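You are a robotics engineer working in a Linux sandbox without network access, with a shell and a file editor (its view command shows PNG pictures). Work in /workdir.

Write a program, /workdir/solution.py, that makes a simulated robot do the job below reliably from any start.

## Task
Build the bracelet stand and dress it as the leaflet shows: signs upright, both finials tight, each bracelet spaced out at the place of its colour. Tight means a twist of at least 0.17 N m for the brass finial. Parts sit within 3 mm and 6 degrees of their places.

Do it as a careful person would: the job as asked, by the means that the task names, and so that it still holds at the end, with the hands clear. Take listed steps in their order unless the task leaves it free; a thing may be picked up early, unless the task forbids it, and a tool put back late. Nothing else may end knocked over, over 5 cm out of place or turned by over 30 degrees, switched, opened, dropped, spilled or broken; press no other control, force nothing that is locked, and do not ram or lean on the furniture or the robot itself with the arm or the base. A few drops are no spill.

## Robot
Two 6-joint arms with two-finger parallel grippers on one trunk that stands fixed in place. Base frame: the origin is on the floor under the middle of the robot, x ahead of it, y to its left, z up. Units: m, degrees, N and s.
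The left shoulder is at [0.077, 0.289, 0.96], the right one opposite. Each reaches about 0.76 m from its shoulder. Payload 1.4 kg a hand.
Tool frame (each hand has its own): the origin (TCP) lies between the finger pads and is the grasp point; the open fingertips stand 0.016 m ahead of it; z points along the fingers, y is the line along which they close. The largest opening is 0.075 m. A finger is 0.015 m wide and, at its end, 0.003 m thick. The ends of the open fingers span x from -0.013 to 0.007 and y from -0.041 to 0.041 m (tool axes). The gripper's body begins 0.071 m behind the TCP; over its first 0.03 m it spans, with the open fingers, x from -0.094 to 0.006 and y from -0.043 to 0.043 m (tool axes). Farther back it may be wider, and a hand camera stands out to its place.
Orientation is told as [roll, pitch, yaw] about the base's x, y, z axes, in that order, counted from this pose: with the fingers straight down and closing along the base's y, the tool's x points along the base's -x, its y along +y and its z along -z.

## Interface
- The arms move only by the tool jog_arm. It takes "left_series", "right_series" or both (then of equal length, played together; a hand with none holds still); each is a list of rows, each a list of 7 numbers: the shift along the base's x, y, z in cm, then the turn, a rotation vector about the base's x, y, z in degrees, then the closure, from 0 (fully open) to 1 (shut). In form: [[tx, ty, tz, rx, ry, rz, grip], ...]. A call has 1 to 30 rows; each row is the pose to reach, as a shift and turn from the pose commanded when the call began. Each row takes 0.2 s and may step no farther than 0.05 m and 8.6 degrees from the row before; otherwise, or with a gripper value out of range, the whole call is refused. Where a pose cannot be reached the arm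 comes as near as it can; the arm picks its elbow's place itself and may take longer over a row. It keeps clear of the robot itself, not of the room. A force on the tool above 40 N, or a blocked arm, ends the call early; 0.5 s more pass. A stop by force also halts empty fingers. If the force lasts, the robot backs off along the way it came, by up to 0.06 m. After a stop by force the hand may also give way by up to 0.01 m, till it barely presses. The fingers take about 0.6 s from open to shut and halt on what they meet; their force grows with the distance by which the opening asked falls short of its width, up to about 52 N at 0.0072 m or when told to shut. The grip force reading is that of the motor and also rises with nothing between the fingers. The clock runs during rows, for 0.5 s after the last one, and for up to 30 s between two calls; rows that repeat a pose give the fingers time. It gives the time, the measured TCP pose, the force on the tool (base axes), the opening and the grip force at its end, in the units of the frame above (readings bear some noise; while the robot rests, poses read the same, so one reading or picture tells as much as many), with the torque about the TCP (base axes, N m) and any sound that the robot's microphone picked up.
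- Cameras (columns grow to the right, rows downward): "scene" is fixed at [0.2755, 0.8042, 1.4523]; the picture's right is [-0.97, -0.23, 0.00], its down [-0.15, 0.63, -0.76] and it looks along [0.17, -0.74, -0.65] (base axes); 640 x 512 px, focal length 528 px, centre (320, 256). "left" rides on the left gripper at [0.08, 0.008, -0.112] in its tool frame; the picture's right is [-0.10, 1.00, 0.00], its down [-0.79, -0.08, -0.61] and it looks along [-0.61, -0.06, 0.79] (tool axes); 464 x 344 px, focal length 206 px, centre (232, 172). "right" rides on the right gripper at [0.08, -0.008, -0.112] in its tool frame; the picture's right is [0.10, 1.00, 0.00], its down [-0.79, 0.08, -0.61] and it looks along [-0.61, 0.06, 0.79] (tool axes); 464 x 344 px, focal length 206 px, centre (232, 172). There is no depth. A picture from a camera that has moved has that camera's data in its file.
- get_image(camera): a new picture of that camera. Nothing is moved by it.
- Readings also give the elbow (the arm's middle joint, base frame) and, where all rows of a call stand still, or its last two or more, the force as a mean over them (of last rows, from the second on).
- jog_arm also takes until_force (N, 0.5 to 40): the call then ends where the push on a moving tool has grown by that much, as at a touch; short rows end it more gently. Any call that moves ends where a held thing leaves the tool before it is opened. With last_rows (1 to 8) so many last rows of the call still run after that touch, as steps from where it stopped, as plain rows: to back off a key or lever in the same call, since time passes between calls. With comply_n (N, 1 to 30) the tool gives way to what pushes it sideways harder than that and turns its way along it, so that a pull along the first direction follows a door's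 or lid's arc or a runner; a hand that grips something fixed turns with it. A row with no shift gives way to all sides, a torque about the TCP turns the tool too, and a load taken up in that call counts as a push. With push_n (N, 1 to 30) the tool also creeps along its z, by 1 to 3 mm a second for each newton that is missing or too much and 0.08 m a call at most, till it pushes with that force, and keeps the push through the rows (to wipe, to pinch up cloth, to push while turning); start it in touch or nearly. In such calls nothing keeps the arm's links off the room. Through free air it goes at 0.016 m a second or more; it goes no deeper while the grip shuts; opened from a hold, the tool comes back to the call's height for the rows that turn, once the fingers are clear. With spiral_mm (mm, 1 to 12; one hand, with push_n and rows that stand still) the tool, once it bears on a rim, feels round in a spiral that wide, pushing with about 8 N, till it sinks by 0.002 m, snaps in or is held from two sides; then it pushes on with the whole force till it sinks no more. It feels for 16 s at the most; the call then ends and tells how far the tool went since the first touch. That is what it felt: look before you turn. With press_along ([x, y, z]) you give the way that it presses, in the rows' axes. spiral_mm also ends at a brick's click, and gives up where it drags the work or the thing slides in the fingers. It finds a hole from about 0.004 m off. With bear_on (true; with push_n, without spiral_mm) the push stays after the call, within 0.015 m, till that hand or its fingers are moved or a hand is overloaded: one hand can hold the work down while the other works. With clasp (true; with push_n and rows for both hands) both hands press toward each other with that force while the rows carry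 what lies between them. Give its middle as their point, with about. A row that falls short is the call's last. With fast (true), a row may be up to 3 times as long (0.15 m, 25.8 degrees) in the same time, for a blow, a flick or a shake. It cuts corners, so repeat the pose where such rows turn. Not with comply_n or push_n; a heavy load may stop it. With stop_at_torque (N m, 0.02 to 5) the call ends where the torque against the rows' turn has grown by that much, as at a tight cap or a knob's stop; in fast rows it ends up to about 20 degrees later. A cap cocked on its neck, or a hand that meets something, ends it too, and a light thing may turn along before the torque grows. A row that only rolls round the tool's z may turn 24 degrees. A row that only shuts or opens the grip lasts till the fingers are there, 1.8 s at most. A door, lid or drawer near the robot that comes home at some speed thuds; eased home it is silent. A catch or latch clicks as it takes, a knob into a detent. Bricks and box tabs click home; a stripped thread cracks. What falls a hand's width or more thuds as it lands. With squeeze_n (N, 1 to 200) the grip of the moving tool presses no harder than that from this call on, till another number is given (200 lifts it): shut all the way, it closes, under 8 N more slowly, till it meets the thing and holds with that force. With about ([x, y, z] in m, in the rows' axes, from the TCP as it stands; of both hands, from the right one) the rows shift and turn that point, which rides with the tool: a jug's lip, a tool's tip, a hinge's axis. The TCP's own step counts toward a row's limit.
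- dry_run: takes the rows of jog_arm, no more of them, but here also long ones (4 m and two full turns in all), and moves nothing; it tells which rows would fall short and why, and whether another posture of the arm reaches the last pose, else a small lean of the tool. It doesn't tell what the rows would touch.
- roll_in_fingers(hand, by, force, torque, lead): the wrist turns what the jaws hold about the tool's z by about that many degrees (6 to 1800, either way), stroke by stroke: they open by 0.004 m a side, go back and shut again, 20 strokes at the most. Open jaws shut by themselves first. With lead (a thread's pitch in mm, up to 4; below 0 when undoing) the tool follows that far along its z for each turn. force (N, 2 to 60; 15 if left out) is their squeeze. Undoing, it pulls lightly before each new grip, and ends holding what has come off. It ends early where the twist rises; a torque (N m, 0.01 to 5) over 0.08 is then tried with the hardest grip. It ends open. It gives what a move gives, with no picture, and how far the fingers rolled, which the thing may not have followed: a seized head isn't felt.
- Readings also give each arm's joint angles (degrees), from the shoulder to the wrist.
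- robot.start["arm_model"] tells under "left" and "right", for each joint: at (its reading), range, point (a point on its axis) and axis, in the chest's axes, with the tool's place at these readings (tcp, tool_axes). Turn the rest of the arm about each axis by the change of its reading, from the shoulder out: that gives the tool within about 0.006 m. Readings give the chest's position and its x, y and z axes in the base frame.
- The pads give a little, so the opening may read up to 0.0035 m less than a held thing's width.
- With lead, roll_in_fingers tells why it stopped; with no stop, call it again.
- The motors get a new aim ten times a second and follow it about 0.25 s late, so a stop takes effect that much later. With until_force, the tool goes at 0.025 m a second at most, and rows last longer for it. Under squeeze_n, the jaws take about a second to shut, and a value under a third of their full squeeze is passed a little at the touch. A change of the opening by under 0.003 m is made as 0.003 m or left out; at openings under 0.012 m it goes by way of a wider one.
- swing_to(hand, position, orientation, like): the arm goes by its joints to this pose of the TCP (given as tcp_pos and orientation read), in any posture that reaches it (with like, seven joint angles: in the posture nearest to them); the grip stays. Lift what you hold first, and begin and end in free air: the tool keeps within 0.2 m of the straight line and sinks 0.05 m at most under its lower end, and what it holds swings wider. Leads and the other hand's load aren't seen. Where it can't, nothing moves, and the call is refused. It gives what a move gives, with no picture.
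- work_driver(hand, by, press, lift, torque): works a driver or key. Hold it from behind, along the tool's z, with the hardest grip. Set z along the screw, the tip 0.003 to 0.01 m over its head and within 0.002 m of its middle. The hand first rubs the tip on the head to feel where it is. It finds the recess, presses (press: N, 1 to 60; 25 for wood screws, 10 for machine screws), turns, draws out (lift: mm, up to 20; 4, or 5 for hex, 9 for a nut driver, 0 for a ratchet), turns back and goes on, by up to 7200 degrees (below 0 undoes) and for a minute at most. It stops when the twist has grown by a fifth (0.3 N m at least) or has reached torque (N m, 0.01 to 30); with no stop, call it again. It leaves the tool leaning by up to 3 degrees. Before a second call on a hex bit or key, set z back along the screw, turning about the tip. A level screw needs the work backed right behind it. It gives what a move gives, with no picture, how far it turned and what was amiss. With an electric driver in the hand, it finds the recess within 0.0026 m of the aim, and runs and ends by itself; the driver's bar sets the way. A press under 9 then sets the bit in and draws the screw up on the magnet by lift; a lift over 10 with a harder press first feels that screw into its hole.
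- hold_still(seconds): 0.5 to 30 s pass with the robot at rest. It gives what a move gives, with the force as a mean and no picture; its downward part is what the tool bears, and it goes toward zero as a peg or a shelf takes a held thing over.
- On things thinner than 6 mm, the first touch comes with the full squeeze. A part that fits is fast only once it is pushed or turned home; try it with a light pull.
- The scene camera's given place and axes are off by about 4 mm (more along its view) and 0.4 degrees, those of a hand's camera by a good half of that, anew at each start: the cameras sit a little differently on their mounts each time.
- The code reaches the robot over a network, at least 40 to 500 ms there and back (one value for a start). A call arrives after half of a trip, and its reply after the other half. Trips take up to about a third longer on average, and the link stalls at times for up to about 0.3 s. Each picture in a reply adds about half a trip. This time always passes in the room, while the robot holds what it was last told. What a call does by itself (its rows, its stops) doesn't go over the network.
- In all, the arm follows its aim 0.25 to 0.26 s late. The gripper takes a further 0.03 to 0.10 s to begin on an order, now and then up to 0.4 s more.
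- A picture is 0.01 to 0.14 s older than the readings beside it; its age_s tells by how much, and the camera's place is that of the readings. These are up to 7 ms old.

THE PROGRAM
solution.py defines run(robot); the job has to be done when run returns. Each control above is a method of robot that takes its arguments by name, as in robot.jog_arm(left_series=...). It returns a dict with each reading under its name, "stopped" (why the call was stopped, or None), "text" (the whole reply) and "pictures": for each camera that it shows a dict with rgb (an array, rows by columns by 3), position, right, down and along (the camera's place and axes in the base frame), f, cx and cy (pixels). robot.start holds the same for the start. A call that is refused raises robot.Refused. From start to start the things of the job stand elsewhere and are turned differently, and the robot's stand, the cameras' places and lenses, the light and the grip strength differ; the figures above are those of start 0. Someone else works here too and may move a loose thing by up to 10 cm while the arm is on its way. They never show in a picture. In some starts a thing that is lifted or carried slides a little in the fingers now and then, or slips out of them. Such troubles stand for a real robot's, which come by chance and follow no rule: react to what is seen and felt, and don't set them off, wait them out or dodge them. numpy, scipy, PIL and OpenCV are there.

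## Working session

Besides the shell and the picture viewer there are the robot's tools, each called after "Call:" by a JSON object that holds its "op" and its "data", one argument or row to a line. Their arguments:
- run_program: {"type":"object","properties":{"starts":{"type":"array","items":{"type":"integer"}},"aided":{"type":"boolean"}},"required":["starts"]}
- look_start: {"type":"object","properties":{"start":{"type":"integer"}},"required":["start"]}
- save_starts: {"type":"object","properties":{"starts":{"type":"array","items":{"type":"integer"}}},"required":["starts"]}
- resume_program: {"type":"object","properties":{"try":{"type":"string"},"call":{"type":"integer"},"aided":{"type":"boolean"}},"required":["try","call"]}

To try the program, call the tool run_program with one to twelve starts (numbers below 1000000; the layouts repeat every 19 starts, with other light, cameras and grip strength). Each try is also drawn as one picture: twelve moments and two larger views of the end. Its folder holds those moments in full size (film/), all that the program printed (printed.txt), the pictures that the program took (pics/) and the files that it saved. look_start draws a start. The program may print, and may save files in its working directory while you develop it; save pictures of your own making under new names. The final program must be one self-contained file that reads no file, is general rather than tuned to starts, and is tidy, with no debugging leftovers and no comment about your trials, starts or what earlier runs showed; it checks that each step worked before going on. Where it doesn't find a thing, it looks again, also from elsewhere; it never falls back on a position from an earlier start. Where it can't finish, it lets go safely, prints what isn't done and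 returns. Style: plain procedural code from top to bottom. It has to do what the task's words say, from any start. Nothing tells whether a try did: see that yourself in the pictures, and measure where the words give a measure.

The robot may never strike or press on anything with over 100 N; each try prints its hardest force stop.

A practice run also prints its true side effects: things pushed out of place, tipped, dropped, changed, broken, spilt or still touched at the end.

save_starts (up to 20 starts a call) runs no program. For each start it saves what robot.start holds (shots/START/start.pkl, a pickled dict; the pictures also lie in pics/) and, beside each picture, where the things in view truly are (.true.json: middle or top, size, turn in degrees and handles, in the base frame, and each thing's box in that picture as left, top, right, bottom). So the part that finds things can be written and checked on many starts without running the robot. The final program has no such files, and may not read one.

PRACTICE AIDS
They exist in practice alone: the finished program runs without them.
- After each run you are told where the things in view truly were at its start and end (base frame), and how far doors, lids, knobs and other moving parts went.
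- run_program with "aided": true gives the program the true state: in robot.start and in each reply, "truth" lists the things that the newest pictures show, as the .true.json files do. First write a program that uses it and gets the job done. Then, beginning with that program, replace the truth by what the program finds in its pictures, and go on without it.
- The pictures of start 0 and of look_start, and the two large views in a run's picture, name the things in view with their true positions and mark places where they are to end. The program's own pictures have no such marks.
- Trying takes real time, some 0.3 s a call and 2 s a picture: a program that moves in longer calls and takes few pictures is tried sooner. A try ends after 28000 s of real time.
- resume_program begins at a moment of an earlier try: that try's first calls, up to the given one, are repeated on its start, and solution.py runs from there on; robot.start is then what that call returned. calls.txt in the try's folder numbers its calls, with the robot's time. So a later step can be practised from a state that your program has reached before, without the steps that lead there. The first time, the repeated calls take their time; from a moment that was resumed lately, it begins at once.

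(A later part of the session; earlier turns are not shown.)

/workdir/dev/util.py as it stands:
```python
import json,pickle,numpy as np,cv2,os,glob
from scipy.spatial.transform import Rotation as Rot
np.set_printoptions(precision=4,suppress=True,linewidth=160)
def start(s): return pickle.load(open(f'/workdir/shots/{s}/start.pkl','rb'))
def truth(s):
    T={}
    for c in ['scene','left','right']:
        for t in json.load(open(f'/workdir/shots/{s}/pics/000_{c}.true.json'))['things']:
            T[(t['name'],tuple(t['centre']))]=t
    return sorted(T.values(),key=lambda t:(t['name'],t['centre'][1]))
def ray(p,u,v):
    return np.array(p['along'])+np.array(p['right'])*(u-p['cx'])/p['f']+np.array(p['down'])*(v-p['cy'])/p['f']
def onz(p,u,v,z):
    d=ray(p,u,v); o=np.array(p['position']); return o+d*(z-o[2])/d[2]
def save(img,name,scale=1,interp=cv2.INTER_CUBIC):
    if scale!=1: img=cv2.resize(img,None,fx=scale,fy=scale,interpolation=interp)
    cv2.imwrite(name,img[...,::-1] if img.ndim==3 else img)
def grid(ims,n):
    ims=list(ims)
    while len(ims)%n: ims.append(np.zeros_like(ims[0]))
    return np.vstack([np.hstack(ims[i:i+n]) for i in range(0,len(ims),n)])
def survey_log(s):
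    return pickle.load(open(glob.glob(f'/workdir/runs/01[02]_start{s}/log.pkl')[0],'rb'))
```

```bash
cd /workdir/dev; cat src/p3_vision.py
```

```text
# ---------------------------------------------------------------- pictures

def colour_tables():
    """For each colour bin: how much likelier each material is than the background, and which dye it shows."""
    bins = np.stack(np.meshgrid(*[low + (np.arange(n) + 0.5) * step for low, step, n in COLOUR_BINS], indexing="ij"), -1)
    bins, model = bins.reshape(-1, 1, 3), np.array(list(MATERIALS.values()))
    spread = np.sqrt(model[:, 3:] ** 2 + (np.array([0.015, 0.02, 0]) * (0.7 - np.minimum(bins[..., 2:], 0))) ** 2)
    likely = np.exp(-0.5 * (((bins - model[:, :3]) / spread) ** 2).sum(-1)) / spread.prod(-1) + 1
    verdicts = np.clip(np.log(2 * likely / (likely.mean(1) + likely[:, 0])[:, None]) / 1.5, -1, 1)
    paper, laced = verdicts[:, MATERIAL["paper"]], verdicts[:, MATERIAL["laced"]]
    plain = verdicts[:, [MATERIAL[name] for name in ("walnut", "oak", "velvet")]].max(1)
    tints, rays = bins[:, 0, :2] - LACE, np.array(list(HUES.values())) - LACE
    dyes = (unit(tints) @ unit(rays).T > 0.95) & ((np.linalg.norm(tints, axis=1) > 0.3) & (plain < 0.3))[:, None]
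    laced[:] = np.max([2 * dyes.any(1) - 1, laced, 0.5 * paper], 0)
    unlike = np.maximum(np.linalg.norm(bins[:, 0, :2] - MATERIALS["velvet"][:2], axis=1) / 0.07 - 1.8, bins[:, 0, 2] / 0.25 + 1.8)
    return np.c_[verdicts, np.clip(unlike, -1, 1)].astype(np.float32), dyes


LACE = (0.12, -0.17)
HUES = {"teal": (-1.0, 0.08), "blue": (-0.4, 0.6), "purple": (0.43, 0.55), "red": (0.85, -0.02),
        "orange": (0.75, -0.52), "yellow": (0.22, -1.1), "green": (-0.6, -0.6)}
COLOUR_BINS = [(-1.0, 0.025, 104), (-1.5, 0.03, 84), (-3.0, 0.25, 14)]
COLOUR_TABLE, DYE_TABLE = colour_tables()


def project(picture, X):
    return X[..., :2] / np.maximum(X[..., 2:], 1e-3) * picture["f"] + picture["centre"]


def in_sight(picture, X, pixels):
    """Whether points fall on a part of the picture that the gripper leaves free, and their places in it."""
    rows, columns = picture["free"].shape
    u = np.clip(pixels[..., 0] + 0.5, 0, columns - 1).astype(np.int32)
    v = np.clip(pixels[..., 1] + 0.5, 0, rows - 1).astype(np.int32)
    place = v * columns + u
    return picture["free"].ravel()[place] & (X[..., 2] > 0.02), place


def gripper_pieces(width):
    """Corners of convex pieces (tool frame) that cover the fingers and the gripper's body."""
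    tip = np.array([[5, 0, 15], [-10, 0, 15], [5, 3, 15], [5, 8, -12], [-26, 0, -8], [5, 0, -30]]) / 1000
    root = np.array([[5, 8, -12], [5, 24, -50], [5, 0, -60], [5, 14, -70], [-26, 0, -8], [-48, 0, -29], [-92, 0, -48]]) / 1000
    body = np.array([[x, y, z] for x, z in ((7, -64), (7, -95), (-94, -50), (-94, -95)) for y in (-44, 44)]) / 1000
    return [(piece + [0, width / 2, 0]) * [1, side, 1] for piece in (tip, root) for side in (-1, 1)] + [body]


def develop(shot, hand, mount, width, way):
    """A picture made ready for fitting: colour bins, edge directions and the part that the gripper leaves free."""
    seen_from = pose(Rotation.from_matrix(np.array([shot["right"], shot["down"], shot["along"]]).T).as_matrix(), shot["position"])
    smooth = cv2.GaussianBlur(shot["rgb"].astype(np.float32), (0, 0), 0.6)
    picture = {"hand": hand, "q": inverse(hand, seen_from @ inv(CAMERA_MOUNT[hand])), "way": way, "width": width,
               "smooth": np.round(smooth).astype(np.uint8), "f": shot["f"], "centre": np.array([shot["cx"], shot["cy"]]) - 0.5}
    free = np.zeros(smooth.shape[:2], np.uint8)
    free[3:-3, 3:-3] = 1
    for piece in gripper_pieces(width):
        outline = cv2.convexHull(np.round(project(picture, put(inv(mount), piece))).astype(np.int32))
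        cv2.fillPoly(free, [outline], 0)
        cv2.polylines(free, [outline], True, 0, 5)
    picture["free"] = free > 0
    shade = np.log(smooth + 12)
    du, dv = cv2.Sobel(shade, cv2.CV_32F, 1, 0) / 8, cv2.Sobel(shade, cv2.CV_32F, 0, 1) / 8
    uu, vv, uv = [cv2.GaussianBlur(product.sum(-1), (0, 0), 1.3) for product in (du * du, dv * dv, du * dv)]
    picture["grain"] = np.float16(np.stack([uu - vv, 2 * uv], -1) / (uu + vv + 0.004)[..., None]).reshape(-1, 2)
    return picture


def tints_of(picture, places=slice(None)):
    """Log red/green, log blue/green and log brightness of pixels."""
    shade = np.log(picture["smooth"].reshape(-1, 3)[places] + np.float32(12))
    return shade @ np.float32([[1, 0, 1 / 3], [-1, -1, 1 / 3], [0, 1, 1 / 3]])


def table_pixels(picture, eye):
    """Tints of the pixels that look at the stretch of table in front of the robot."""
    x, y = np.meshgrid(np.arange(0.3, 0.72, 0.01), np.arange(-0.5, 0.6, 0.01))
    X = put(inv(eye), np.stack([x.ravel(), y.ravel(), np.full(x.size, TABLE_Z)], -1))
    seen, place = in_sight(picture, X, project(picture, X))
    return tints_of(picture, place[seen])


def balance(picture, eye, cast):
    """Refer the colours to those of the table top, and bin them."""
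    tints = table_pixels(picture, eye)
    tints = tints[np.abs(tints[:, :2] - cast[:2]).max(1) < 0.06]
    level = np.percentile(tints[:, 2], 75) if len(tints) > 150 else cast[2]
    tints = (tints_of(picture) - np.float32([cast[0], cast[1], level])).T
    index = [np.clip((tint - low) / step, 0, n - 1).astype(int) for tint, (low, step, n) in zip(tints, COLOUR_BINS)]
    picture["bins"] = np.ravel_multi_index(index, [n for _, _, n in COLOUR_BINS]).astype(np.int32)


# ---------------------------------------------------------------- fitting shapes to pictures

def first_hit(eye, ways, frames, halves):
    """How far along each way from the eye it meets each box, in lengths of that way."""
    back = inv(frames)
    start, ways = put(back, [eye]), ways @ np.swapaxes(back[:, :3, :3], 1, 2) + 1e-12
    a, b = (-halves[:, None] - start) / ways, (halves[:, None] - start) / ways
    meet, leave = np.minimum(a, b).max(-1), np.maximum(a, b).min(-1)
    return np.where((meet < leave) & (meet > 0), meet, np.inf)


def view_of(picture, eye, known=()):
    """A picture with its camera's pose, and the depth at which known things (kind, pose) cover it."""
    view = {"picture": picture, "eye": eye, "depth": np.full(picture["free"].size, 9, np.float16)}
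    for kind, T in known:
        cover(view, kind, T)
    return view


def cover(view, kind, T):
    picture = view["picture"]
    depth = view["depth"].reshape(picture["free"].shape)
    for frame, half in zip(inv(view["eye"]) @ T @ SHAPES[kind]["frames"], SHAPES[kind]["cores"] + 0.001):
        corners = put(frame, CORNERS * half)
        pixels = np.clip(project(picture, corners), 0, depth.shape[::-1])
        (u0, v0), (u1, v1) = pixels.min(0).astype(int), np.ceil(pixels.max(0)).astype(int)
        if corners[:, 2].max() > 0 and u1 > u0 and v1 > v0:
            flat = (np.stack(np.meshgrid(np.arange(u0, u1, 2), np.arange(v0, v1, 2)), -1) + 0.5 - picture["centre"]) / picture["f"]
            hits = first_hit(np.zeros(3), np.insert(flat.reshape(-1, 2), 2, 1, 1), frame[None], half[None]).reshape(flat.shape[:2])
            depth[v0:v1, u0:u1] = np.minimum(depth[v0:v1, u0:u1], hits.repeat(2, 0).repeat(2, 1)[:v1 - v0, :u1 - u0])


def edges_in_view(view, T, edges):
    """Pixels and normals of edge samples at poses T in the camera, and which are outlines or creases in sight."""
    picture = view["picture"]
    X, turn = put(T, edges[:, :3]), np.swapaxes(T[..., :3, :3], -1, -2)
    eye = inv(T)[..., None, :3, 3]
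    sight = unit(edges[:, :3] - eye)
    a, b = (sight * edges[:, 6:9]).sum(-1), (sight * edges[:, 9:12]).sum(-1)
    pixels, along = project(picture, X), edges[:, 3:6] @ turn
    normal = unit((along[..., :2] * X[..., 2:] - X[..., :2] * along[..., 2:])[..., ::-1] * [1, -1])
    seen, place = in_sight(picture, X, pixels)
    seen &= view["depth"][place] > X[..., 2] - 0.004
    outline = seen & np.where(edges[:, 12] > 0, a * b < 0, (np.minimum(a, b) < -0.1) & ((a * b < 0) | (a == b)))
    crease = seen & ~outline & (edges[:, 12] == 0) & (np.maximum(a, b) < 0)
    return pixels, normal, place, outline, crease


def likeness(kind, poses, views, samples=120):
    """How well a shape at each pose fits the colours and edges of the views (-1 to 1), and how much of it is seen."""
    skin, edges = SHAPES[kind]["skin"][:samples], SHAPES[kind]["edges"][:2 * samples]
    sums = np.zeros((4, len(poses)))
    for view in views:
        picture, cameras = view["picture"], inv(view["eye"]) @ poses
        ahead = np.nonzero(cameras[:, 2, 3] > 0.3 * np.linalg.norm(cameras[:, :3, 3], axis=1))[0]
        for some in np.array_split(ahead, len(ahead) // 1000 + 1):
            T = cameras[some]
            X = put(T, skin[:, :3])
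            seen, place = in_sight(picture, X, project(picture, X))
            facing = -(unit(X) * (skin[:, 3:6] @ np.swapaxes(T[:, :3, :3], 1, 2))).sum(-1)
            near = 1 / np.maximum(np.linalg.norm(T[:, :3, 3], axis=1), 0.3) ** 2
            weight = seen * np.maximum(facing, 0) * (view["depth"][place] > X[..., 2] - 0.004)
            sums[0, some] += near * (weight * COLOUR_TABLE[picture["bins"][place], skin[:, 6].astype(int)]).sum(1)
            sums[1, some] += near * weight.sum(1)
            _, normal, place, outline, _ = edges_in_view(view, T, edges)
            grain = picture["grain"][place]
            agree = grain[..., 0] * (normal[..., 0] ** 2 - normal[..., 1] ** 2) + grain[..., 1] * 2 * normal.prod(-1)
            sums[2, some] += near * (outline * agree).sum(1)
            sums[3, some] += near * outline.sum(1)
    doubt = 0.25 * len(skin)
    return sums[0] / (sums[1] + doubt), sums[2] / (sums[3] + doubt)


def trace(view, kind, T, reach):
    """Look across each visible edge sample for the nearest clear edge in the picture."""
    picture, form = view["picture"], SHAPES[kind]
    edges = form["edges"]
    pixels, normal, _, outline, crease = edges_in_view(view, inv(view["eye"]) @ T, edges)
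    seen = np.nonzero(outline | crease & (reach < 4))[0]
    eye = (inv(T) @ view["eye"])[:3, 3]
    seen = seen[(first_hit(eye, edges[seen, :3] - eye, form["frames"], form["cores"]) > 0.995).all(0)]
    if not len(seen):
        return None
    pixels, normal, steps = pixels[seen], normal[seen], np.arange(-reach - 1, reach + 1.01, 0.5)
    profile = np.float32(0)
    for aside in (-1.2, 0, 1.2):
        where = (pixels[:, None] + normal[:, None] * steps[:, None] + aside * normal[:, None, ::-1] * [1, -1]).astype(np.float32)
        strip = cv2.remap(picture["smooth"], where[..., 0], where[..., 1], cv2.INTER_LINEAR, borderMode=cv2.BORDER_REPLICATE)
        profile = profile + strip / 3
    slope = np.linalg.norm(profile[:, 2:] - profile[:, :-2], axis=-1)
    before, peak, after, steps = slope[:, :-2], slope[:, 1:-1], slope[:, 2:], steps[2:-2]
    strength = peak / (profile[:, 2:-2].mean(-1) + 25) * ((peak >= before) & (peak >= after))
    best = (np.sqrt(strength) * np.exp(-0.5 * (steps / (0.8 * reach)) ** 2)).argmax(1)
    a, b, c, strength = [array[np.arange(len(best)), best] for array in (before, peak, after, strength)]
    offset = steps[best] + 0.5 * np.clip(0.5 * (a - c) / (a - 2 * b + c - 1e-6), -0.5, 0.5)
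    return {"points": edges[seen, :3], "pixels": pixels + normal * offset[:, None], "normal": normal, "which": seen,
            "weight": np.clip((strength - 0.04) / 0.2, 0, 1) * np.where(outline[seen], 1, 0.4), "outline": outline[seen]}


def refine(kind, start, views, spread, reach=4, axes=None, guess=None):
    """Fit a shape's pose to the edges in the views. The pose may leave the start by the spread (3 mm, 3 degrees)
    in the given axes. Gives the pose, the share of outline found, its number of samples and the fit's information."""
    axes = pose(p=start[:3, 3]) if axes is None else axes
    stiffness = np.diag((np.array(spread, float) * np.repeat([0.001, np.pi / 180], 3)) ** -2.0)
    T, reaches = start if guess is None else guess, [reach * 0.62 ** k for k in range(8) if reach * 0.62 ** k > 2.2] + [2, 2]
    for reach in reaches:
        traces = [(view, trace(view, kind, T, reach)) for view in views]
        traces = [(view, found) for view, found in traces if found]
        if not traces:
            return start, 0.0, 0, np.zeros((6, 6))
        scale = max(0.35 * reach - 0.1, 0.6)
        for _ in range(3):
            information, pull, misses = np.zeros((6, 6)), np.zeros(6), []
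            for view, found in traces:
                camera = inv(view["eye"]) @ axes
                local = put(inv(axes) @ T, found["points"])
                X, normal = put(camera, local), found["normal"]
                miss = ((found["pixels"] - project(view["picture"], X)) * normal).sum(1)
                slope = np.c_[normal, -(normal * X[:, :2]).sum(1) / X[:, 2]] * view["picture"]["f"] / X[:, 2:] @ camera[:3, :3]
                J = np.c_[slope, np.cross(local, slope)]
                weight = found["weight"] / (1 + (miss / scale) ** 2) ** 2 / (2 * scale) ** 2
                information += J.T @ (J * weight[:, None])
                pull += J.T @ (weight * miss)
                misses.append(((np.abs(miss) < 1) & (found["weight"] > 0.1))[found["outline"]])
            off = inv(axes) @ T @ inv(start) @ axes
            step = np.linalg.solve(information + stiffness, pull - stiffness @ np.r_[off[:3, 3], np.radians(turn_of(off))])
            T = axes @ pose(rot(np.degrees(step[3:])), step[:3]) @ inv(axes) @ T
    hits = np.concatenate(misses)
    return T, hits.sum() / (len(hits) + 3), len(hits), information


# ---------------------------------------------------------------- finding things on the table

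CELL = 0.004
SHARES_ROOM = [{"bracelet", "tray"}, {"short post", "tall post", "holder"}, {"cream sign", "black sign", "red sign", "rack"}]
TABLE_SIZE = np.array([0.65, 1.3])
TABLE = np.array([[0.1, -0.8], [1.0, 0.8]])


def on_table(points, margin):
    return ((points[..., :2] >= TABLE[0] + margin) & (points[..., :2] <= TABLE[1] - margin)).all(-1)


def chart(views, low, high):
    """A grid over part of the table, for which the views' verdicts on each material are gathered height by height."""
    return {"views": views, "low": np.array(low), "size": np.ceil((np.array(high) - low) / CELL).astype(int), "layers": {}}


def layer(grid, level):
    if level not in grid["layers"]:
        x, y = np.meshgrid(*[grid["low"][k] + CELL * np.arange(grid["size"][k]) for k in (0, 1)], indexing="ij")
        points = np.stack([x.ravel(), y.ravel(), np.full(x.size, TABLE_Z + 2 * CELL * level)], -1)
        total, weights = np.zeros((x.size, len(MATERIAL)), np.float32), np.full(x.size, 1, np.float32)
        for view in grid["views"]:
            X = put(inv(view["eye"]), points)
            seen, place = in_sight(view["picture"], X, project(view["picture"], X))
            seen = np.nonzero(seen & (view["depth"][place] > X[:, 2] - 0.01))[0]
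            weight = (np.maximum((X[seen] ** 2).sum(1), 0.09) ** -1.5).astype(np.float32) / 3
            total[seen] += weight[:, None] * COLOUR_TABLE[view["picture"]["bins"][place[seen]]]
            weights[seen] += weight
        grid["layers"][level] = (total / weights[:, None]).T.reshape(-1, *x.shape).copy()
    return grid["layers"][level]


def yaws_for(kind, rest):
    period = RESTS[kind][rest][1]
    return spaced(period / 2, np.clip(0.35 / SHAPES[kind]["radius"], 5, 15))


def hunches(kind, rest, grid, count):
    """The poses on the grid, lying in one way, whose colours fit best."""
    resting, skin = RESTS[kind][rest][0], SHAPES[kind]["skin"]
    best, best_yaw = np.full(grid["size"], -1.0), np.zeros(grid["size"])
    for yaw in yaws_for(kind, rest):
        T = spin(z=yaw) @ resting
        shown = skin[skin[:, 3:6] @ T[:3, :3].T @ [-0.5, 0, 0.85] > 0.2][:48]
        score = np.zeros(grid["size"], np.float32)
        for (x, y, z), material in zip(put(T, shown[:, :3]) / CELL, shown[:, 6].astype(int)):
            score += np.roll(layer(grid, round(z / 2))[material], (-round(x), -round(y)), (0, 1)) / len(shown)
        best_yaw[score > best], best = yaw, np.maximum(best, score)
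    cells = np.argwhere((best >= cv2.dilate(best, np.ones((3, 3)))) & (best > -0.5))
    cells = cells[np.argsort(-best[tuple(cells.T)])]
    cells = cells[on_table(grid["low"] + CELL * cells, 0.0)][:count]
    places = np.c_[grid["low"] + CELL * cells, np.full(len(cells), TABLE_Z)]
    return pose(rot(best_yaw[tuple(cells.T)][:, None] * AXES[2]), places) @ resting


def scatter(T, spread, count, axes=None):
    """Poses strewn about a pose by the spread (3 mm, 3 degrees) in the given axes; the first is the pose itself."""
    steps = np.random.default_rng(1).normal(size=(count, 6)) * spread * (np.arange(count) > 0)[:, None]
    axes = pose(p=T[:3, 3]) if axes is None else axes
    return axes @ nudge(steps) @ inv(axes) @ T


def best_views(views, T, count=5):
    """The views that show a place from nearest and with least in the way."""
    merits = []
    for view in views:
        X = put(inv(view["eye"]), T[:3, 3] + CORNERS * 0.02)
        seen, place = in_sight(view["picture"], X, project(view["picture"], X))
        merits.append((seen & (view["depth"][place] > X[:, 2] - 0.03)).mean() / np.linalg.norm(X[0]) ** 2)
    return [views[k] for k in np.argsort(merits)[::-1][:count] if merits[k] > 0]


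def lettering(T, views):
    """How much more the shade changes along the upper lines of a sign at this pose than along the lower ones."""
    y, z = np.meshgrid(spaced(0.02, 0.001), spaced(0.018, 0.001))
    marks, count, upper, lower = 0.0, 0.3, z > 0.003, z < -0.004
    for view in views:
        facing = unit((inv(T) @ view["eye"])[:3, 3])[0]
        X = put(inv(view["eye"]) @ T, np.c_[np.full(y.size, 0.002 * np.sign(facing)), y.ravel(), z.ravel()])
        seen, place = in_sight(view["picture"], X, project(view["picture"], X))
        seen = (seen & (view["depth"][place] > X[:, 2] - 0.004)).reshape(y.shape)
        shade = tints_of(view["picture"], place)[:, 2].reshape(y.shape)
        strokes, weight = np.abs(shade - cv2.blur(shade, (7, 1))) * seen, seen[upper].mean() ** 4 * abs(facing)
        marks, count = marks + weight * (strokes[upper].mean() - strokes[lower].sum() / max(seen[lower].sum(), 100)), count + weight
    return marks / count


def print_up(T, views):
    """A sign's pose, turned in its plane so that its print lies in the upper half."""
    return max(T @ turns(0, 90), key=lambda turned_pose: lettering(turned_pose, views))


def settle_on(kind, T, views, spread):
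    """Search about a pose, then fit the edges. Gives the pose and its merit.
    The cream sign is as pale as the table, so it also has to show its print."""
    for part in (1, 0.4):
        poses = scatter(T, part * np.array(spread), 120)
        T = poses[np.argmax(sum(likeness(kind, poses, views, 60)))]
    T, found, _, _ = refine(kind, T, views, np.maximum(spread, 0.3), 3)
    colour, edge = likeness(kind, T[None], views, 200)
    blank = max(0.25 - 8 * lettering(print_up(T, views), views), 0) if kind == "cream sign" else 0
    return T, float((found + colour[0] + 2 * edge[0]) / 4 - blank)


def closeness(kind, T, views):
    """How closely clear edges and the right colours lie where a thing at this pose would show them (up to 1).
    Edges that run across the picture count as much as those that run up it."""
    marks, counts = np.zeros(2), np.ones(2)
    for view in views:
        if found := trace(view, kind, T, 2):
            miss = ((found["pixels"] - project(view["picture"], put(inv(view["eye"]) @ T, found["points"]))) * found["normal"]).sum(1)
            shares = found["outline"][:, None] * found["normal"] ** 2
            marks, counts = marks + (np.sqrt(found["weight"]) * np.exp(-(miss / 0.7) ** 2)) @ shares, counts + shares.sum(0)
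    return float(0.75 * (marks / counts).mean() + 0.25 * likeness(kind, T[None], views, 200)[0][0])


def track(kind, start, views, spread, axes=None, trust=0.08):
    """Fit a thing that is seen from near by: where it should be, unless a pose about there fits clearly better."""
    poses = scatter(start, spread, 400, axes)
    guesses = [start, start, *poses[np.argsort(-sum(likeness(kind, poses, views, 60)))[:3]]]
    fits = [refine(kind, start, views, spread, reach, axes, guess)[0] for guess, reach in zip(guesses, (3, 8, 5, 5, 5))]
    merits = np.array([closeness(kind, T, views) for T in fits])
    best = np.argmax(merits + [trust, 0, 0, 0, 0])
    return fits[best], merits[best]


def carrier_of(thing):
    """The base for a part that is fitted, the tray for a bracelet that stands in one, else None."""
    if thing["state"] == "placed":
        return "base"
    trays = [name for name in STOCK["tray"][1] if name in THINGS and thing["kind"] == "bracelet" and thing["rest"] == "upright"]
    return next((name for name in trays if (np.abs(inv(THINGS[name]["pose"]) @ thing["pose"])[:2, 3] < [0.1, 0.03]).all()), None)


def riders(name):
    """The parts that go along when a thing is moved."""
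    return [other for other, thing in THINGS.items() if carrier_of(thing) == name]


def is_vacant(kind, poses, hollow=()):
    """Whether a thing could be at each pose, given those that are known; it may reach into those named as hollow."""
    mates = [other for group in SHARES_ROOM if kind in group for other in group - {kind}]
    skip = [name for name, thing in THINGS.items() if thing["kind"] in mates or thing["state"] in ("held", "guessed")] + riders(kind)
    others = [thing for name, thing in THINGS.items() if name not in skip]
    apart = np.linalg.norm(poses[..., None, :3, 3] - [other["pose"][:3, 3] for other in others], axis=-1)
    least = [0.1 if kind == other["kind"] == "tray" else min(0.02, SHAPES[kind]["radius"]) for other in others]
    return (thing_room(kind, poses, ["table", *skip, *hollow]) > -0.005) & (apart > least).all(-1)


def try_poses(kind, rest, poses, scores, views, tries):
    """Fit the most promising of these poses. Gives (merit, rest, pose) for each."""
    radius, found, taken = SHAPES[kind]["radius"], [], []
    slack, turn = max(4, 40 * radius), np.clip(0.25 / radius, 2.5, 10)
    spread = [slack, slack, 2 if rest == "upright" and kind not in ("tray", "base", "finial", "collar") else 0, 0, 0, turn]
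    poses = poses[np.argsort(-scores)[:200]]
    for T in poses[is_vacant(kind, poses)]:
        if len(taken) < tries and all(gap(T, other)[0] > 0.0045 * slack for other in taken):
            taken.append(T)
            T, merit = settle_on(kind, T, best_views(views, T), spread)
            found.append((merit, rest, T))
    return found


def set_down(thing):
    """Put a thing at the height at which it rests; a bracelet stands higher in a tray than on the table."""
    T, height = thing["pose"], RESTS[thing["kind"]][thing["rest"]][0][2, 3]
    if (thing["kind"], thing["rest"]) == ("bracelet", "upright"):
        height = 0.038 if carrier_of(thing) else 0.0325
    thing["pose"] = moved(T, (TABLE_Z + height - T[2, 3]) * AXES[2])


def floor_at(places):
    """The height of what a thing would lie on at each place."""
    heights = np.full(len(places), TABLE_Z)
    for thing in THINGS.values():
        if thing["kind"] in ("base", "tray", "rack", "holder") and thing["state"] != "guessed":
            half = SHAPES[thing["kind"]]["solids"][1][0]
            over = (np.abs(put(inv(thing["pose"]), places)[:, :2]) < half[:2]).all(1)
            heights[over] = (thing["pose"] @ SHAPES[thing["kind"]]["middle"])[2, 3] + half[2]
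    return heights


def scan(kind, rest, views, centre, reach):
    """Every pose near one place in which a thing lies in one way, also on top of other things, and how well each fits."""
    steps, resting = spaced(reach, max(0.005, 0.06 * SHAPES[kind]["radius"])), RESTS[kind][rest][0]
    places = np.array([[centre[0] + x, centre[1] + y, TABLE_Z] for x in steps for y in steps if np.hypot(x, y) <= reach])
    places = np.unique(np.vstack([places, np.c_[places[:, :2], floor_at(places)]]), axis=0)
    resting = moved(resting, middle_of(kind, resting) * [-1, -1, 0])
    poses = np.vstack([moved(spin(z=yaw) @ resting, places) for yaw in yaws_for(kind, rest)])
    return poses, sum(likeness(kind, poses, best_views(views, pose(p=centre), 4), 30))


def search(kind, views, rests, centre, reach):
    """Likely poses of a kind of thing near one place."""
    return [entry for rest in rests for entry in try_poses(kind, rest, *scan(kind, rest, views, centre, reach), views, 3)]


def find(kind, views, rests, tries=6):
    """The same anywhere on the table. A lying bracelet shows little colour from above, so every place is tried for it."""
    grid, found = chart(views, TABLE[0] - 0.05, TABLE[1]), []
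    for rest in rests:
        poses = hunches(kind, rest, grid, 3000)
        poses = poses[is_vacant(kind, poses)][:300]
        if (kind, rest) == ("bracelet", "lying"):
            x, y = [np.arange(low + 0.05, high, 0.1) for low, high in TABLE.T]
            tiles = [scan(kind, rest, views, (u, v, TABLE_Z), 0.07) for u in x for v in y]
            poses = np.vstack([poses] + [near[np.argsort(-scores)[:4]] for near, scores in tiles])
        found += try_poses(kind, rest, poses, sum(likeness(kind, poses, views, 60)), views, tries)
    return found


def middle_of(kind, T):
    return (T @ SHAPES[kind]["middle"])[..., :3, 3]


def fit_freely(kind, T, views):
    """Search widely about a pose, for a thing that leans on another. Gives the pose and its merit."""
    turn = np.clip(0.9 / SHAPES[kind]["radius"], 7, 28)
    for part in (1, 1, 0.6, 0.35):
        poses = scatter(T, part * np.array([9, 9, 7, turn, turn, turn]), 500, pose(spin(z=100 * part)[:3, :3], middle_of(kind, T)))
        T = poses[np.argmax(sum(likeness(kind, poses, views, 60)))]
    return settle_on(kind, T, views, [2, 2, 2, turn / 5, turn / 5, turn / 5])


def hues_of(T, views):
    """For a bracelet, the share of its outside that shows each colour; white is the lack of any."""
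    skin, dyes = SHAPES["bracelet"]["skin"], [np.zeros((20, len(HUES)))]
    skin = skin[skin[:, 6] == MATERIAL["laced"]]
    for view in best_views(views, T, 8):
        camera = inv(view["eye"]) @ T
        X = put(camera, skin[:, :3])
        seen, place = in_sight(view["picture"], X, project(view["picture"], X))
        seen &= (view["depth"][place] > X[:, 2] - 0.006) & ((unit(X) * (skin[:, 3:6] @ camera[:3, :3].T)).sum(1) < -0.2)
        dyes.append(DYE_TABLE[view["picture"]["bins"][place[seen]]])
    shares = np.sqrt(np.vstack(dyes).mean(0))
    return dict(zip([*HUES, "white"], [*shares, 0.45 - shares.max()]))


def find_table(views):
    """Note the stretch that the table top covers, by its sharp edges: the two ends, which lie its length apart, and the front."""
    grid, length = chart(views, (0.1, -0.9), (0.55, 0.9)), round(TABLE_SIZE[1] / CELL)
    top = layer(grid, 0)[MATERIAL["table"]]
    across = top[round(0.2 / CELL):].mean(0)
    rise = across[4:] - across[:-4]
    end = 2 + np.argmax(rise[:-length] - rise[length:])
    along = np.percentile(top[:round(0.3 / CELL), end:end + length], 85, axis=1)
    corner = grid["low"] + CELL * np.array([3 + np.argmax(along[4:] - along[:-4]), end])
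    TABLE[:] = corner, corner + TABLE_SIZE


def odd_spots(views):
    """Places on the table where something lies that isn't known, the oddest first."""
    grid = chart(views, TABLE[0] + 0.008, TABLE[1] - 0.02)
    odd = cv2.GaussianBlur(np.maximum(0.2 - layer(grid, 0)[MATERIAL["table"]], 0), (0, 0), 4)
    cells, spots = np.argwhere(odd > -1)[np.argsort(-odd.ravel())[:np.count_nonzero(odd > 0.1)]], []
    places = np.c_[grid["low"] + CELL * cells, np.full(len(cells), TABLE_Z + 0.02)]
    places = places[room_round(places[:, None], 0.0, ["table", "unknown"]) > 0.01] if len(cells) else places
    while len(places):
        spots.append(places[0])
        places = places[np.linalg.norm(places - places[0], axis=1) > 0.05]
    return spots
```

```bash
cd /workdir/dev; cat lib.py hooks.py sh1.py; grep -B3 -A3 "pull" ../runs/061_start69/dbg.txt ../runs/062_start73/dbg.txt | cut -c1-170 | head -70
```

```text
import sys,time; sys.path.insert(0,'/workdir/dev')
from util import *
for _f in sorted(glob.glob('/workdir/dev/src/p*.py')): exec(compile(open(_f).read(),_f,'exec'))
bare=view_of
def overlay(view,items,k=2,mask=False):
    pic=view['picture']; im=cv2.resize(np.clip(pic['smooth'],0,255).astype(np.uint8),None,fx=k,fy=k,interpolation=cv2.INTER_CUBIC)
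    if mask: im[cv2.resize(pic['free'].astype(np.uint8),None,fx=k,fy=k,interpolation=cv2.INTER_NEAREST)==0,0]+=60
    for kind,T in items:
        f=trace(view,kind,T,2)
        if f:
            for u in project(pic,put(inv(view['eye'])@T,f['points'])): cv2.circle(im,tuple(np.int32((u+.5)*k)),max(1,k//3),(0,255,0),-1)
    return im[::-1,::-1]
def true_things(s):
    out=[]
    for t in truth(s):
        n=t['name']; c=np.array(t['centre']); y=t['yaw']
        if 'base' in n: out.append(('base',pose(rot([0,0,y+90]),[c[0],c[1],.768])))
        elif 'post' in n: out.append((n.split()[0]+' post',pose(rot([0,0,y+90]),[c[0],c[1],.746])))
        elif 'collar' in n: out.append(('collar',pose(rot([0,0,y]),c)))
        elif 'velvet' in n: out.append(('bar',pose(rot([0,0,y]),c)))
        elif 'bracelet' in n: out.append(('bracelet',pose(rot([0,0,y])@rot([0,t['tilt'],0]),c)))
    S=sorted([t['centre'] for t in truth(s) if 'sign' in t['name']])
    if len(S)==3: out+=[(k+' sign',pose(p=c)) for k,c in zip(('red','cream','black'),S)]
    return out
def oldcam(h,p,q,way,tau,mount):
    T=forward(h,q+p[:6]+p[17:23]*way+p[23:29]*tau+p[29:35]*np.tanh(tau/.1)); sh=pose(p=shoulder(h))
    return sh@pose(rot([p[9],p[10],0]),p[6:9]/1000)@inv(sh)@T@pose(rot(p[11:14]),p[14:17]/1000)@mount
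def true_views(s):
    CAL=pickle.load(open('/tmp/cal.pkl','rb')); OUT=pickle.load(open('/tmp/sight.pkl','rb')); L,M=survey_log(s); V=[]
    for h in SIDE:
        o=OUT[s,h]; W=[]
        for x in o['S']:
            p=L[x['i']]; pic=develop(p,h,o['mount'],p['w'],p['way']); W.append(bare(pic,oldcam(h,CAL[s,h],x['q'],x['way'],x['tau'],o['mount'])))
        t=np.vstack([table_pixels(v['picture'],v['eye']) for v in W]); t=t[t[:,2]>np.percentile(t[:,2],45)]; cast=np.median(t,0)
        for v in W: balance(v['picture'],v['eye'],cast)
        V+=W
    return V
def more_things(s):
    T=true_things(s); d=dict(T)
    T.append(('holder',pose(p=np.r_[(d['short post'][:2,3]+d['tall post'][:2,3])/2,.753]))); T.append(('rack',pose(p=np.r_[d["cream sign"][:2,3],.752])))
    return T
def crop(v,items,at,size=.09,k=6):
    X=put(inv(v['eye']),[at])[0]; u=project(v['picture'],X); r=int(size*206/X[2]); 
    if not in_sight(v['picture'],X,u)[0]: return None
    im=overlay(v,items,k)[::-1,::-1]; return cv2.resize(cv2.getRectSubPix(np.ascontiguousarray(im),(2*r*k,2*r*k),tuple((u+.5)*k)),(460,460),interpolation=cv2.INTER_AREA)[::-1,::-1]
def load_survey(s):
    L,M=survey_log(s); P=[]
    for h in SIDE:
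        fit_mount(h,[develop(p,h,CAMERA_MOUNT[h],p['w'],p['way']) for p in L if p['cam']==h and p['w']>.07])
        P+=[develop(p,h,ARMS[h]['mount'],p['w'],p['way']) for p in L if p['cam']==h]
    return P
def cal_views(s):
    """views by the program's own calibration, and the pose that takes truth into that frame"""
    P=load_survey(s)
    if not os.path.exists(f'/tmp/c{s}.pkl'):
        B=calibrate(P); pickle.dump((B,{h:dict(ARMS[h]) for h in SIDE}),open(f'/tmp/c{s}.pkl','wb'))
    B,A=pickle.load(open(f'/tmp/c{s}.pkl','rb'))
    for h in SIDE: ARMS[h].update(A[h]); fit_cast(h,[p for p in P if p['hand']==h])
    return [view_of(p,eye_of(p),[('trunk',np.eye(4))]) for p in P],B,B@inv(dict(true_things(s))['base'])
LAST=[]
def dbg(*a): LAST[:]=a
def run_log(n,s=None):
    d=glob.glob(f'/workdir/runs/{n:03d}_start{"*" if s is None else s}')[0]; L=pickle.load(open(d+'/log.pkl','rb'))
    F=sorted(glob.glob(d+'/pics/*.png'),key=lambda f:int(f.split('/')[-1].split('_')[0]))
    for p,f in zip(L['shots'][::-1],F[::-1]): p['file']=f
    return L
def shot_view(p,cov=()):
    if 'rgb' not in p: p['rgb']=cv2.imread(p['file'])[...,::-1].copy()
    h=p['cam']; ARMS[h].update(p['arm']); pic=develop(p,h,ARMS[h]['mount'],p['w'],p['way'])
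    if 'cast' in ARMS[h]: balance(pic,eye_of(pic),ARMS[h]['cast'])
    return view_of(pic,eye_of(pic),cov)
def zoom(v,items,at,size=.05,px=300,gain=1):
    X=put(inv(v['eye']),[at])[0]; u=project(v['picture'],X); r=size*v['picture']['f']/X[2]; k=px/(2*r)
    M=np.array([[k,0,px/2-k*u[0]],[0,k,px/2-k*u[1]]]); im=np.clip(255*(cv2.warpAffine(v['picture']['smooth'],M,(px,px),flags=cv2.INTER_CUBIC).clip(0)*gain/255)**.8,0,255).astype(np.uint8)
    for kind,T in items:
        f=trace(v,kind,T,2)
        if f:
            for w in project(v['picture'],put(inv(v['eye'])@T,f['points'])): cv2.circle(im,tuple(np.int32(np.round(M@[w[0],w[1],1]))),1,(0,255,0),-1)
    return im[::-1,::-1]
def load_run(n,s,count=None):
    L=run_log(n,s); P=[]
    for h in SIDE: ARMS[h].update([p for p in L['shots'] if p['cam']==h][-1]['arm'])
    for p in L['shots'][:count]:
        p=dict(p,rgb=cv2.imread(p['file'])[...,::-1].copy()); h=p['cam']; P.append(develop(p,h,ARMS[h]['mount'],p['w'],p['way'])); balance(P[-1],eye_of(P[-1]),ARMS[h]['cast'])
    return L,P
def report(s,things=None,least=0):
    things=things or THINGS; W=things['base']['pose']@inv(dict(true_things(s))['base']); o=''
    for n,t in things.items():
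        c=[gap(t['pose'],W@T)[0]*1000 for k,T in more_things(s) if k==t['kind']]
        if n not in('trunk','base','unknown') and (not c or min(c)>least): o+='%s(%d,%d,%d)%s '%(n.replace('bracelet','b'),*t['pose'][:3,3]*1000,'e%.0f'%min(c) if c else '')
    print(s,o)
import copy
def world(s):
    st=copy.deepcopy(pickle.load(open('/workdir/dev/worlds.pkl','rb'))[s][2]); THINGS.clear(); THINGS.update(st['things']); TABLE[:]=st['table']
    for h in SIDE: ARMS[h].clear(); ARMS[h].update(st['arms'][h])
COL={'teal':(0,150,150),'blue':(0,0,255),'purple':(150,0,200),'red':(255,0,0),'orange':(255,140,0),'yellow':(220,200,0),'green':(0,180,0),'white':(150,150,150)}
def draw(k=330,label=''):
    im=np.full((int(.8*k),int(1.4*k),3),255,np.uint8); f=lambda p:(int((.7-p[1])*k),int((.9-p[0])*k))
    cv2.rectangle(im,f(TABLE[0]),f(TABLE[1]),(200,200,200))
    for n,t in THINGS.items():
        for p in put(t['pose'],SHAPES[t['kind']]['edges'][:,:3]): cv2.circle(im,f(p),0,COL.get(n.split()[0],(0,0,0)),-1)
    cv2.putText(im,label,(3,14),0,.5,(0,0,0)); return im
_world=world
def world(s):
    _world(s)
    for n,t in THINGS.items():
        t['tried']=[]; t['missed']=[]
        if t['kind'] in HANDLING: set_down(t)
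def off(A,B): return np.r_[(A-B)[:3,3]*1000,turn_of(A@inv(B))]

# ---- dev hooks
import pickle,time as _time,traceback
np.set_printoptions(precision=2,suppress=True,linewidth=200)
def wrap(angle, period=360.0): return (angle + period / 2) % period - period / 2
LOG={'shots':[],'calls':[],'marks':[]}; TRUTH={}
def spy(robot):
    class Spy:
        Refused=robot.Refused; start=robot.start
        def get_image(self,camera):
            r=robot.get_image(camera=camera); p=dict(r['pictures'][camera]); p['cam']=camera; del p['rgb']
            if camera in ARMS:
                a=ARMS[camera]; p.update(w=a['width'],way=np.copy(a['way']),held=a.get('held'),hold=a.get('hold'),things={n:dict(t) for n,t in THINGS.items()},arm={k:a[k] for k in('errors','mount','cast') if k in a})
            p['truth']=r.get('truth'); p['call']=len(LOG['calls']); TRUTH['now']=r.get('truth'); [TRUTH.update(base=pose(rot([0,0,t['yaw']+90]),t['centre'][:2]+[.768])) for t in r.get('truth') or [] if 'base' in t['name']]; LOG['shots'].append(p); LOG['calls'].append(('pic',camera)); return r
        def __getattr__(self,n):
            def f(**k):
                r=getattr(robot,n)(**k); LOG['calls'].append((n,{a:b for a,b in k.items() if 'series' not in a},{a:b for a,b in r.items() if a not in('pictures','truth')},k.get('left_series',k.get('right_series')),{h:np.copy(ARMS[h].get('aim')) for h in SIDE})); TRUTH['reply']=r; return r
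            return f
    return Spy()
def dump():
    pickle.dump(LOG,open('log.pkl','wb'))
def begin(robot):
    for arm in ARMS.values(): arm.update(grip=0.0,held=None)
    note(robot.start)
    for hand in SIDE: swing(robot,hand,posture(hand,*SURVEY[0]))
def err(hand,T):
    D=tool_of(hand); return np.r_[(D-T)[:3,3]*1000,turn_of(D@inv(T))]
import copy; cv2.setNumThreads(1)
def state():
    return copy.deepcopy({'things':THINGS,'table':TABLE,'arms':ARMS})
def mark(name):
    LOG['marks'].append((name,len(LOG['calls']),state()))
def restore(st,robot):
    THINGS.clear(); THINGS.update(st['things']); TABLE[:]=st['table']
    for h in SIDE: ARMS[h].clear(); ARMS[h].update(st['arms'][h])
    for t in THINGS.values(): t.setdefault('tried',[]); t.setdefault('missed',[])
    note(robot.start) if 'left_tcp_pos' in robot.start else None

def resume(robot,s=None,file=None):
    st=pickle.load(open(file,'rb')) if file else pickle.load(open('/workdir/dev/worlds.pkl','rb'))[s][2]
    restore(st,robot)
def wrench(hand):
    r=TRUTH['reply']; return np.r_[r[hand+'_wrist_force'],r[hand+'_torque']]
def off(A,B): return np.r_[(A-B)[:3,3]*1000,turn_of(A@inv(B))]
def fmt(x):
    if isinstance(x,np.ndarray): return '['+' '.join(('%.1f' if np.abs(x).max(initial=0)>1 or x.size>3 else '%.3f')%v for v in x.ravel())+']'
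    return '%.4g'%x if isinstance(x,(float,np.floating)) else str(x)
def true_miss(step):
    ts=TRUTH.get('now') or []
    B=TRUTH.get('base')
    if not ts or B is None: return
    key={'bar':'velvet'}.get(step['family'],step['family']); want=step['place'][:3,3]+UP*({'short post':.063,'tall post':.106}.get(step['part'],0))
    c=[(put(inv(B),[t['centre']])[0]-want,t) for t in ts if key in t['name']]
    if c:
        d,t=min(c,key=lambda e:np.linalg.norm(e[0])); print('  TRUE',step['part'],fmt(d*1000),'yaw %.0f tilt %s'%(wrap(t['yaw']-yaw_of(B),90),t['tilt']))
def dbg(*a):
    if a[0]=='TRUE': true_miss(a[1])
    elif a[0]=='FOUND': true_found(a[1])
    elif a[0]=='MARK': LOG['marks'].append((a[1],len(LOG['calls']),state(),copy.deepcopy(a[2:]))); print('@',len(LOG['marks'])-1,a[1],'call',len(LOG['calls']),'shot',len(LOG['shots']),'cpu',round(_time.process_time()),flush=True)
    else: print(' ',*map(fmt,a))
def tr(robot,h,*keys):
    for t in robot.get_image(camera=h).get('truth') or []:
        if any(k in t['name'] for k in keys) and np.hypot(*(np.array(t['centre'])-THINGS['base']['pose'][:3,3])[:2])<.17: print('   T',t['name'],t['centre'],t['yaw'],t['tilt'])
def flatten():
    for n,t in THINGS.items():
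        if t['kind'] in('collar','finial') and t['state']=='loose': t['pose'][2,3]=TABLE_Z+RESTS[t['kind']]['upright'][0][2,3]
def from_mark(robot):
    st=pickle.load(open('/tmp/mark.pkl','rb')); restore(st[2],robot); return st[3] if len(st)>3 else None

def true_found(name):
    t=THINGS[name]; m=middle_of(t['kind'],t['pose']); key={'bar':'velvet'}.get(t['kind'],t['kind'].split()[-1]); B=TRUTH.get('base')
    W=THINGS['base']['pose']@inv(B) if B is not None and name!='base' else np.eye(4)
    c=[(put(W,[x['centre']])[0]-m,x) for x in TRUTH.get('now') or [] if key in x['name']]
    o='  FOUND %s %s %s axes x %s z %s'%(name,t['rest'],fmt(m),fmt(t['pose'][:3,0]),fmt(t['pose'][:3,2]))
    if c: d,x=min(c,key=lambda e:np.linalg.norm(e[0])); o+=' TRUE off %s yaw %s tilt %s'%(fmt(d*1000),x['yaw'],x['tilt'])
    print(o,flush=True)
def skip_look(robot):
    """state after look_round for starts 0-18, recognised by the arms' first readings"""
    ids=pickle.load(open('/workdir/dev/ids.pkl','rb')); me=np.r_[robot.start['left_tcp_pos'],robot.start['right_tcp_pos']]
    s=min(ids,key=lambda s:np.abs(ids[s]-me).max()); assert np.abs(ids[s]-me).max()<.002
    begin(robot); now={h:{k:ARMS[h][k] for k in('q','way','width','aim','grip','held','twist')} for h in SIDE}
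    st=copy.deepcopy(pickle.load(open('/workdir/dev/worlds.pkl','rb'))[s][2]); THINGS.clear(); THINGS.update(st['things']); TABLE[:]=st['table']
    for h in SIDE: ARMS[h].update(st['arms'][h]); ARMS[h].update(now[h])
    for t in THINGS.values():
        t.update(tried=[],missed=[])
        if t['kind'] in HANDLING: set_down(t)
    return s
def inject(chance,seed,most=1):
    """drop what is carried, now and then"""
    global travel
    plain,rng,count=travel,np.random.default_rng(seed),{}
    def travel(robot,hand,goal):
        global follow
        name=ARMS[hand]['held']
        if not name or np.abs(goal-ARMS[hand]['q']).max()<10 or count.get(name,0)>=most or rng.random()>chance: return plain(robot,hand,goal)
        count[name]=count.get(name,0)+1; real=follow
        follow=lambda robot,hand,postures: real(robot,hand,postures[:max(2,int(len(postures)*rng.uniform(.1,.95)))])
        try: plain(robot,hand,goal)
        finally: follow=real
        grip(robot,hand,ARMS[hand]['width']+.01); grip(robot,hand,0.); raise RuntimeError('INJECTED drop of '+name)
_say=print
def print(*a,**k):
    with open('dbg.txt','a') as f: _say(*a,file=f)
    if str(a[0]).startswith(('END','Not done','The stand')): _say(*a)
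from lib import *
L=run_log(*map(int,sys.argv[1].split(':'))); ims=[]
idx=eval(sys.argv[2]) if len(sys.argv)>2 else range(len(L['shots']))
size=float(sys.argv[3]) if len(sys.argv)>3 else .06
for i in idx:
    p=L['shots'][i]; v=shot_view(p); h=p['cam']; T=v['eye']@inv(camera_on(h))
    items=[(t['kind'],T@p['hold'] if t['state']=='held' else t['pose']) for n,t in p['things'].items() if n not in('trunk','leaflet') and (t['state']=='held' or gap(t['pose'],T)[0]<.2)]
    im=np.ascontiguousarray(zoom(v,items if len(sys.argv)<5 else [],put(T,[[0,0,.02]])[0],size,330)); cv2.putText(im,str(i),(3,14),0,.5,(255,0,0)); ims.append(im)
save(grid(ims,4),'/tmp/o.png')
../runs/061_start69/dbg.txt-  hold [-0.0 -0.0 -0.0 -0.0 -0.0 -0.0] 0.3996 0.3996 0.0242
../runs/061_start69/dbg.txt-  base [-1.2 -0.4 0.4 0.0 0.1 -0.1] 0.7541 58
../runs/061_start69/dbg.txt-  mate [-1.9 0.5 0.7 -0.4 0.1 0.1] 0.7595
../runs/061_start69/dbg.txt:  pull [-0.9 -1.1 10.2 -0.4 0.3 -0.0] 0.7676 0.3197
../runs/061_start69/dbg.txt-@ 28 step finial call 550 shot 163 cpu 121
../runs/061_start69/dbg.txt-  park finial 1 right 0 upright [0.422 -0.500]
../runs/061_start69/dbg.txt-  hold [-0.0 -0.0 0.0 -0.0 0.0 0.0] 0.5053 0.5053 0.0242
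--
../runs/061_start69/dbg.txt-  hold [-0.0 0.0 -0.0 0.0 -0.0 0.0] 0.4954 0.4954 0.0239
../runs/061_start69/dbg.txt-  base [-0.8 0.5 -0.1 -0.0 0.0 0.2] 0.6667 6
../runs/061_start69/dbg.txt-  mate [-0.8 0.1 -0.2 -0.0 0.0 0.3] 0.1543
../runs/061_start69/dbg.txt:  pull [-1.0 -4.2 0.8 -1.6 0.8 0.1] 0.1495 0.1417
../runs/061_start69/dbg.txt-  sunk [-2.9 -5.0 -1.4 -1.2 0.4 0.0]
../runs/061_start69/dbg.txt-  tighten left [30.0 -10.0 -50.0 -90.0]
../runs/061_start69/dbg.txt-  base [-0.3 -0.9 -0.3 -0.0 0.0 -0.1] 0.6667 6
--
../runs/062_start73/dbg.txt-  hold [0.0 -0.0 0.0 0.0 -0.0 0.0] 0.5593 0.5593 0.0235
../runs/062_start73/dbg.txt-  base [-0.0 0.2 -0.7 0.0 -0.0 -0.2] 0.7879 63
../runs/062_start73/dbg.txt-  mate [0.4 -0.1 -0.8 0.0 -0.2 -0.4] 0.7258
../runs/062_start73/dbg.txt:  pull [-4.3 0.7 0.6 -0.5 -2.1 1.0] 0.4737 0.7434
../runs/062_start73/dbg.txt-  sunk [-4.3 1.1 -1.0 -0.9 -2.9 1.5]
../runs/062_start73/dbg.txt-  tighten left [50.0 -1.7 -53.3 -105.0]
../runs/062_start73/dbg.txt-  base [1.0 -0.5 -0.3 0.0 -0.1 -0.0] 0.7778 42
--
../runs/062_start73/dbg.txt-  hold [0.0 0.0 0.0 0.0 -0.0 0.0] 0.4171 0.4171 0.024
../runs/062_start73/dbg.txt-  base [0.9 2.8 -0.6 0.1 0.1 -0.2] 0.74 47
../runs/062_start73/dbg.txt-  mate [1.0 3.0 -0.6 0.1 0.2 -0.3] 0.2817
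../runs/062_start73/dbg.txt:  pull [-5.2 -6.1 -1.6 -1.9 -0.8 1.0] 0.2863 0.2831
../runs/062_start73/dbg.txt-  sunk [-4.1 -10.6 -4.7 -3.9 -1.7 1.4]
../runs/062_start73/dbg.txt-  tighten left [50.0 -1.7 -53.3 -105.0]
../runs/062_start73/dbg.txt-  base [2.2 0.1 -0.0 -0.0 -0.1 0.2] 0.8043 43
```

```bash
cd /workdir; grep -c "FOUND finial" runs/*/dbg.txt | grep -v ":0" | tail -40; grep -h "FOUND finial" runs/0[5-7]*/dbg.txt | cut -c1-150 | head -50
```

```text
runs/057_start0/dbg.txt:1
runs/057_start11/dbg.txt:1
runs/058_start24/dbg.txt:1
runs/062_start57/dbg.txt:1
runs/062_start73/dbg.txt:15
runs/065_start119/dbg.txt:1
runs/066_start122/dbg.txt:3
runs/066_start125/dbg.txt:1
runs/069_start142/dbg.txt:1
runs/070_start144/dbg.txt:1
runs/070_start146/dbg.txt:11
  FOUND finial 1 upright [0.497 -0.376 0.750] axes x [0.938 -0.345 0.000] z [-0.000 -0.000 1.000]
  FOUND finial 2 upright [0.700 -0.257 0.750] axes x [1.000 0.015 0.000] z [-0.000 -0.000 1.000]
  FOUND finial 1 upright [0.414 -0.284 0.750] axes x [1.000 -0.031 0.000] z [-0.000 0.000 1.000]
  FOUND finial 2 upright [0.725 -0.316 0.750] axes x [0.993 -0.121 0.000] z [-0.000 0.000 1.000]
  FOUND finial 1 lying [0.446 0.019 0.780] axes x [-0.000 -0.000 -1.000] z [-0.999 -0.048 0.000]
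  FOUND finial 2 upturned [0.334 -0.057 0.780] axes x [-0.998 0.057 -0.000] z [0.000 -0.000 -1.000]
  FOUND finial 1 leaning [0.314 -0.003 0.780] axes x [-0.835 0.547 0.060] z [-0.280 -0.327 -0.903]
  FOUND finial 1 upturned [0.334 -0.056 0.780] axes x [-0.999 -0.052 -0.000] z [0.000 0.000 -1.000]
  FOUND finial 1 upturned [0.334 -0.057 0.780] axes x [-1.000 0.014 -0.000] z [0.000 0.000 -1.000]
  FOUND finial 1 upturned [0.334 -0.057 0.780] axes x [-0.985 0.174 -0.000] z [0.000 -0.000 -1.000]
  FOUND finial 1 lying [0.356 0.002 0.780] axes x [-0.000 -0.000 -1.000] z [-1.000 0.025 0.000]
  FOUND finial 1 upright [0.346 0.010 0.778] axes x [0.996 -0.090 -0.000] z [0.000 -0.000 1.000]
  FOUND finial 1 upturned [0.377 0.088 0.780] axes x [-0.997 -0.071 -0.000] z [0.000 -0.000 -1.000]
  FOUND finial 1 upturned [0.435 0.016 0.780] axes x [-0.987 -0.161 -0.000] z [0.000 0.000 -1.000]
  FOUND finial 1 upturned [0.441 0.011 0.780] axes x [-0.997 0.083 -0.000] z [0.000 0.000 -1.000]
  FOUND finial 1 upturned [0.334 0.002 0.780] axes x [-0.986 -0.166 0.000] z [-0.000 -0.000 -1.000]
  FOUND finial 1 upturned [0.383 0.090 0.780] axes x [-0.999 0.051 0.000] z [-0.000 -0.000 -1.000]
  FOUND finial 1 upturned [0.432 0.002 0.780] axes x [-0.982 -0.189 -0.000] z [0.000 -0.000 -1.000]
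  FOUND finial 1 caught [0.434 0.003 0.767] axes x [-0.996 -0.092 0.000] z [0.003 -0.035 -0.999]
  FOUND finial 2 leaning [0.575 -0.254 0.753] axes x [-0.483 -0.097 -0.870] z [0.006 0.993 -0.114]
  FOUND finial 1 upright [0.390 -0.051 0.778] axes x [1.000 -0.015 -0.000] z [0.000 0.000 1.000]
  FOUND finial 2 leaning [0.323 0.057 0.783] axes x [0.291 0.694 -0.659] z [-0.326 -0.576 -0.750]
  FOUND finial 1 leaning [0.506 0.006 0.757] axes x [0.853 0.415 -0.317] z [0.066 0.516 0.854]
  FOUND finial 2 lying [0.532 -0.209 0.752] axes x [0.000 0.000 -1.000] z [0.176 0.984 0.000]
  FOUND finial 2 upright [0.368 -0.459 0.750] axes x [0.974 -0.228 0.000] z [-0.000 0.000 1.000]
  FOUND finial 1 upright [0.675 -0.200 0.750] axes x [1.000 -0.009 0.000] z [-0.000 -0.000 1.000]
  FOUND finial 1 upturned [0.549 -0.196 0.752] axes x [-0.988 0.154 0.000] z [-0.000 0.000 -1.000]
  FOUND finial 1 leaning [0.316 -0.466 0.753] axes x [0.465 0.751 0.469] z [-0.560 -0.160 0.813]
  FOUND finial 1 leaning [0.409 0.052 0.789] axes x [0.858 0.512 -0.045] z [-0.347 0.641 0.685]
  FOUND finial 1 upright [0.409 0.046 0.778] axes x [0.974 -0.228 -0.000] z [0.000 -0.000 1.000]
  FOUND finial 1 upright [0.338 0.002 0.778] axes x [0.998 -0.055 0.000] z [-0.000 -0.000 1.000]
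  FOUND finial 1 upturned [0.367 0.046 0.780] axes x [-1.000 -0.021 0.000] z [-0.000 -0.000 -1.000]
  FOUND finial 1 lying [0.410 0.044 0.780] axes x [-0.000 -0.000 -1.000] z [0.057 0.998 -0.000]
  FOUND finial 1 upturned [0.337 0.002 0.780] axes x [-0.991 -0.136 0.000] z [-0.000 0.000 -1.000]
  FOUND finial 1 upright [0.358 0.057 0.778] axes x [0.976 -0.217 0.000] z [-0.000 0.000 1.000]
  FOUND finial 1 upright [0.409 0.038 0.778] axes x [0.999 -0.049 -0.000] z [0.000 0.000 1.000]
  FOUND finial 1 lying [0.333 0.074 0.780] axes x [-0.000 0.000 -1.000] z [1.000 -0.016 -0.000]
```

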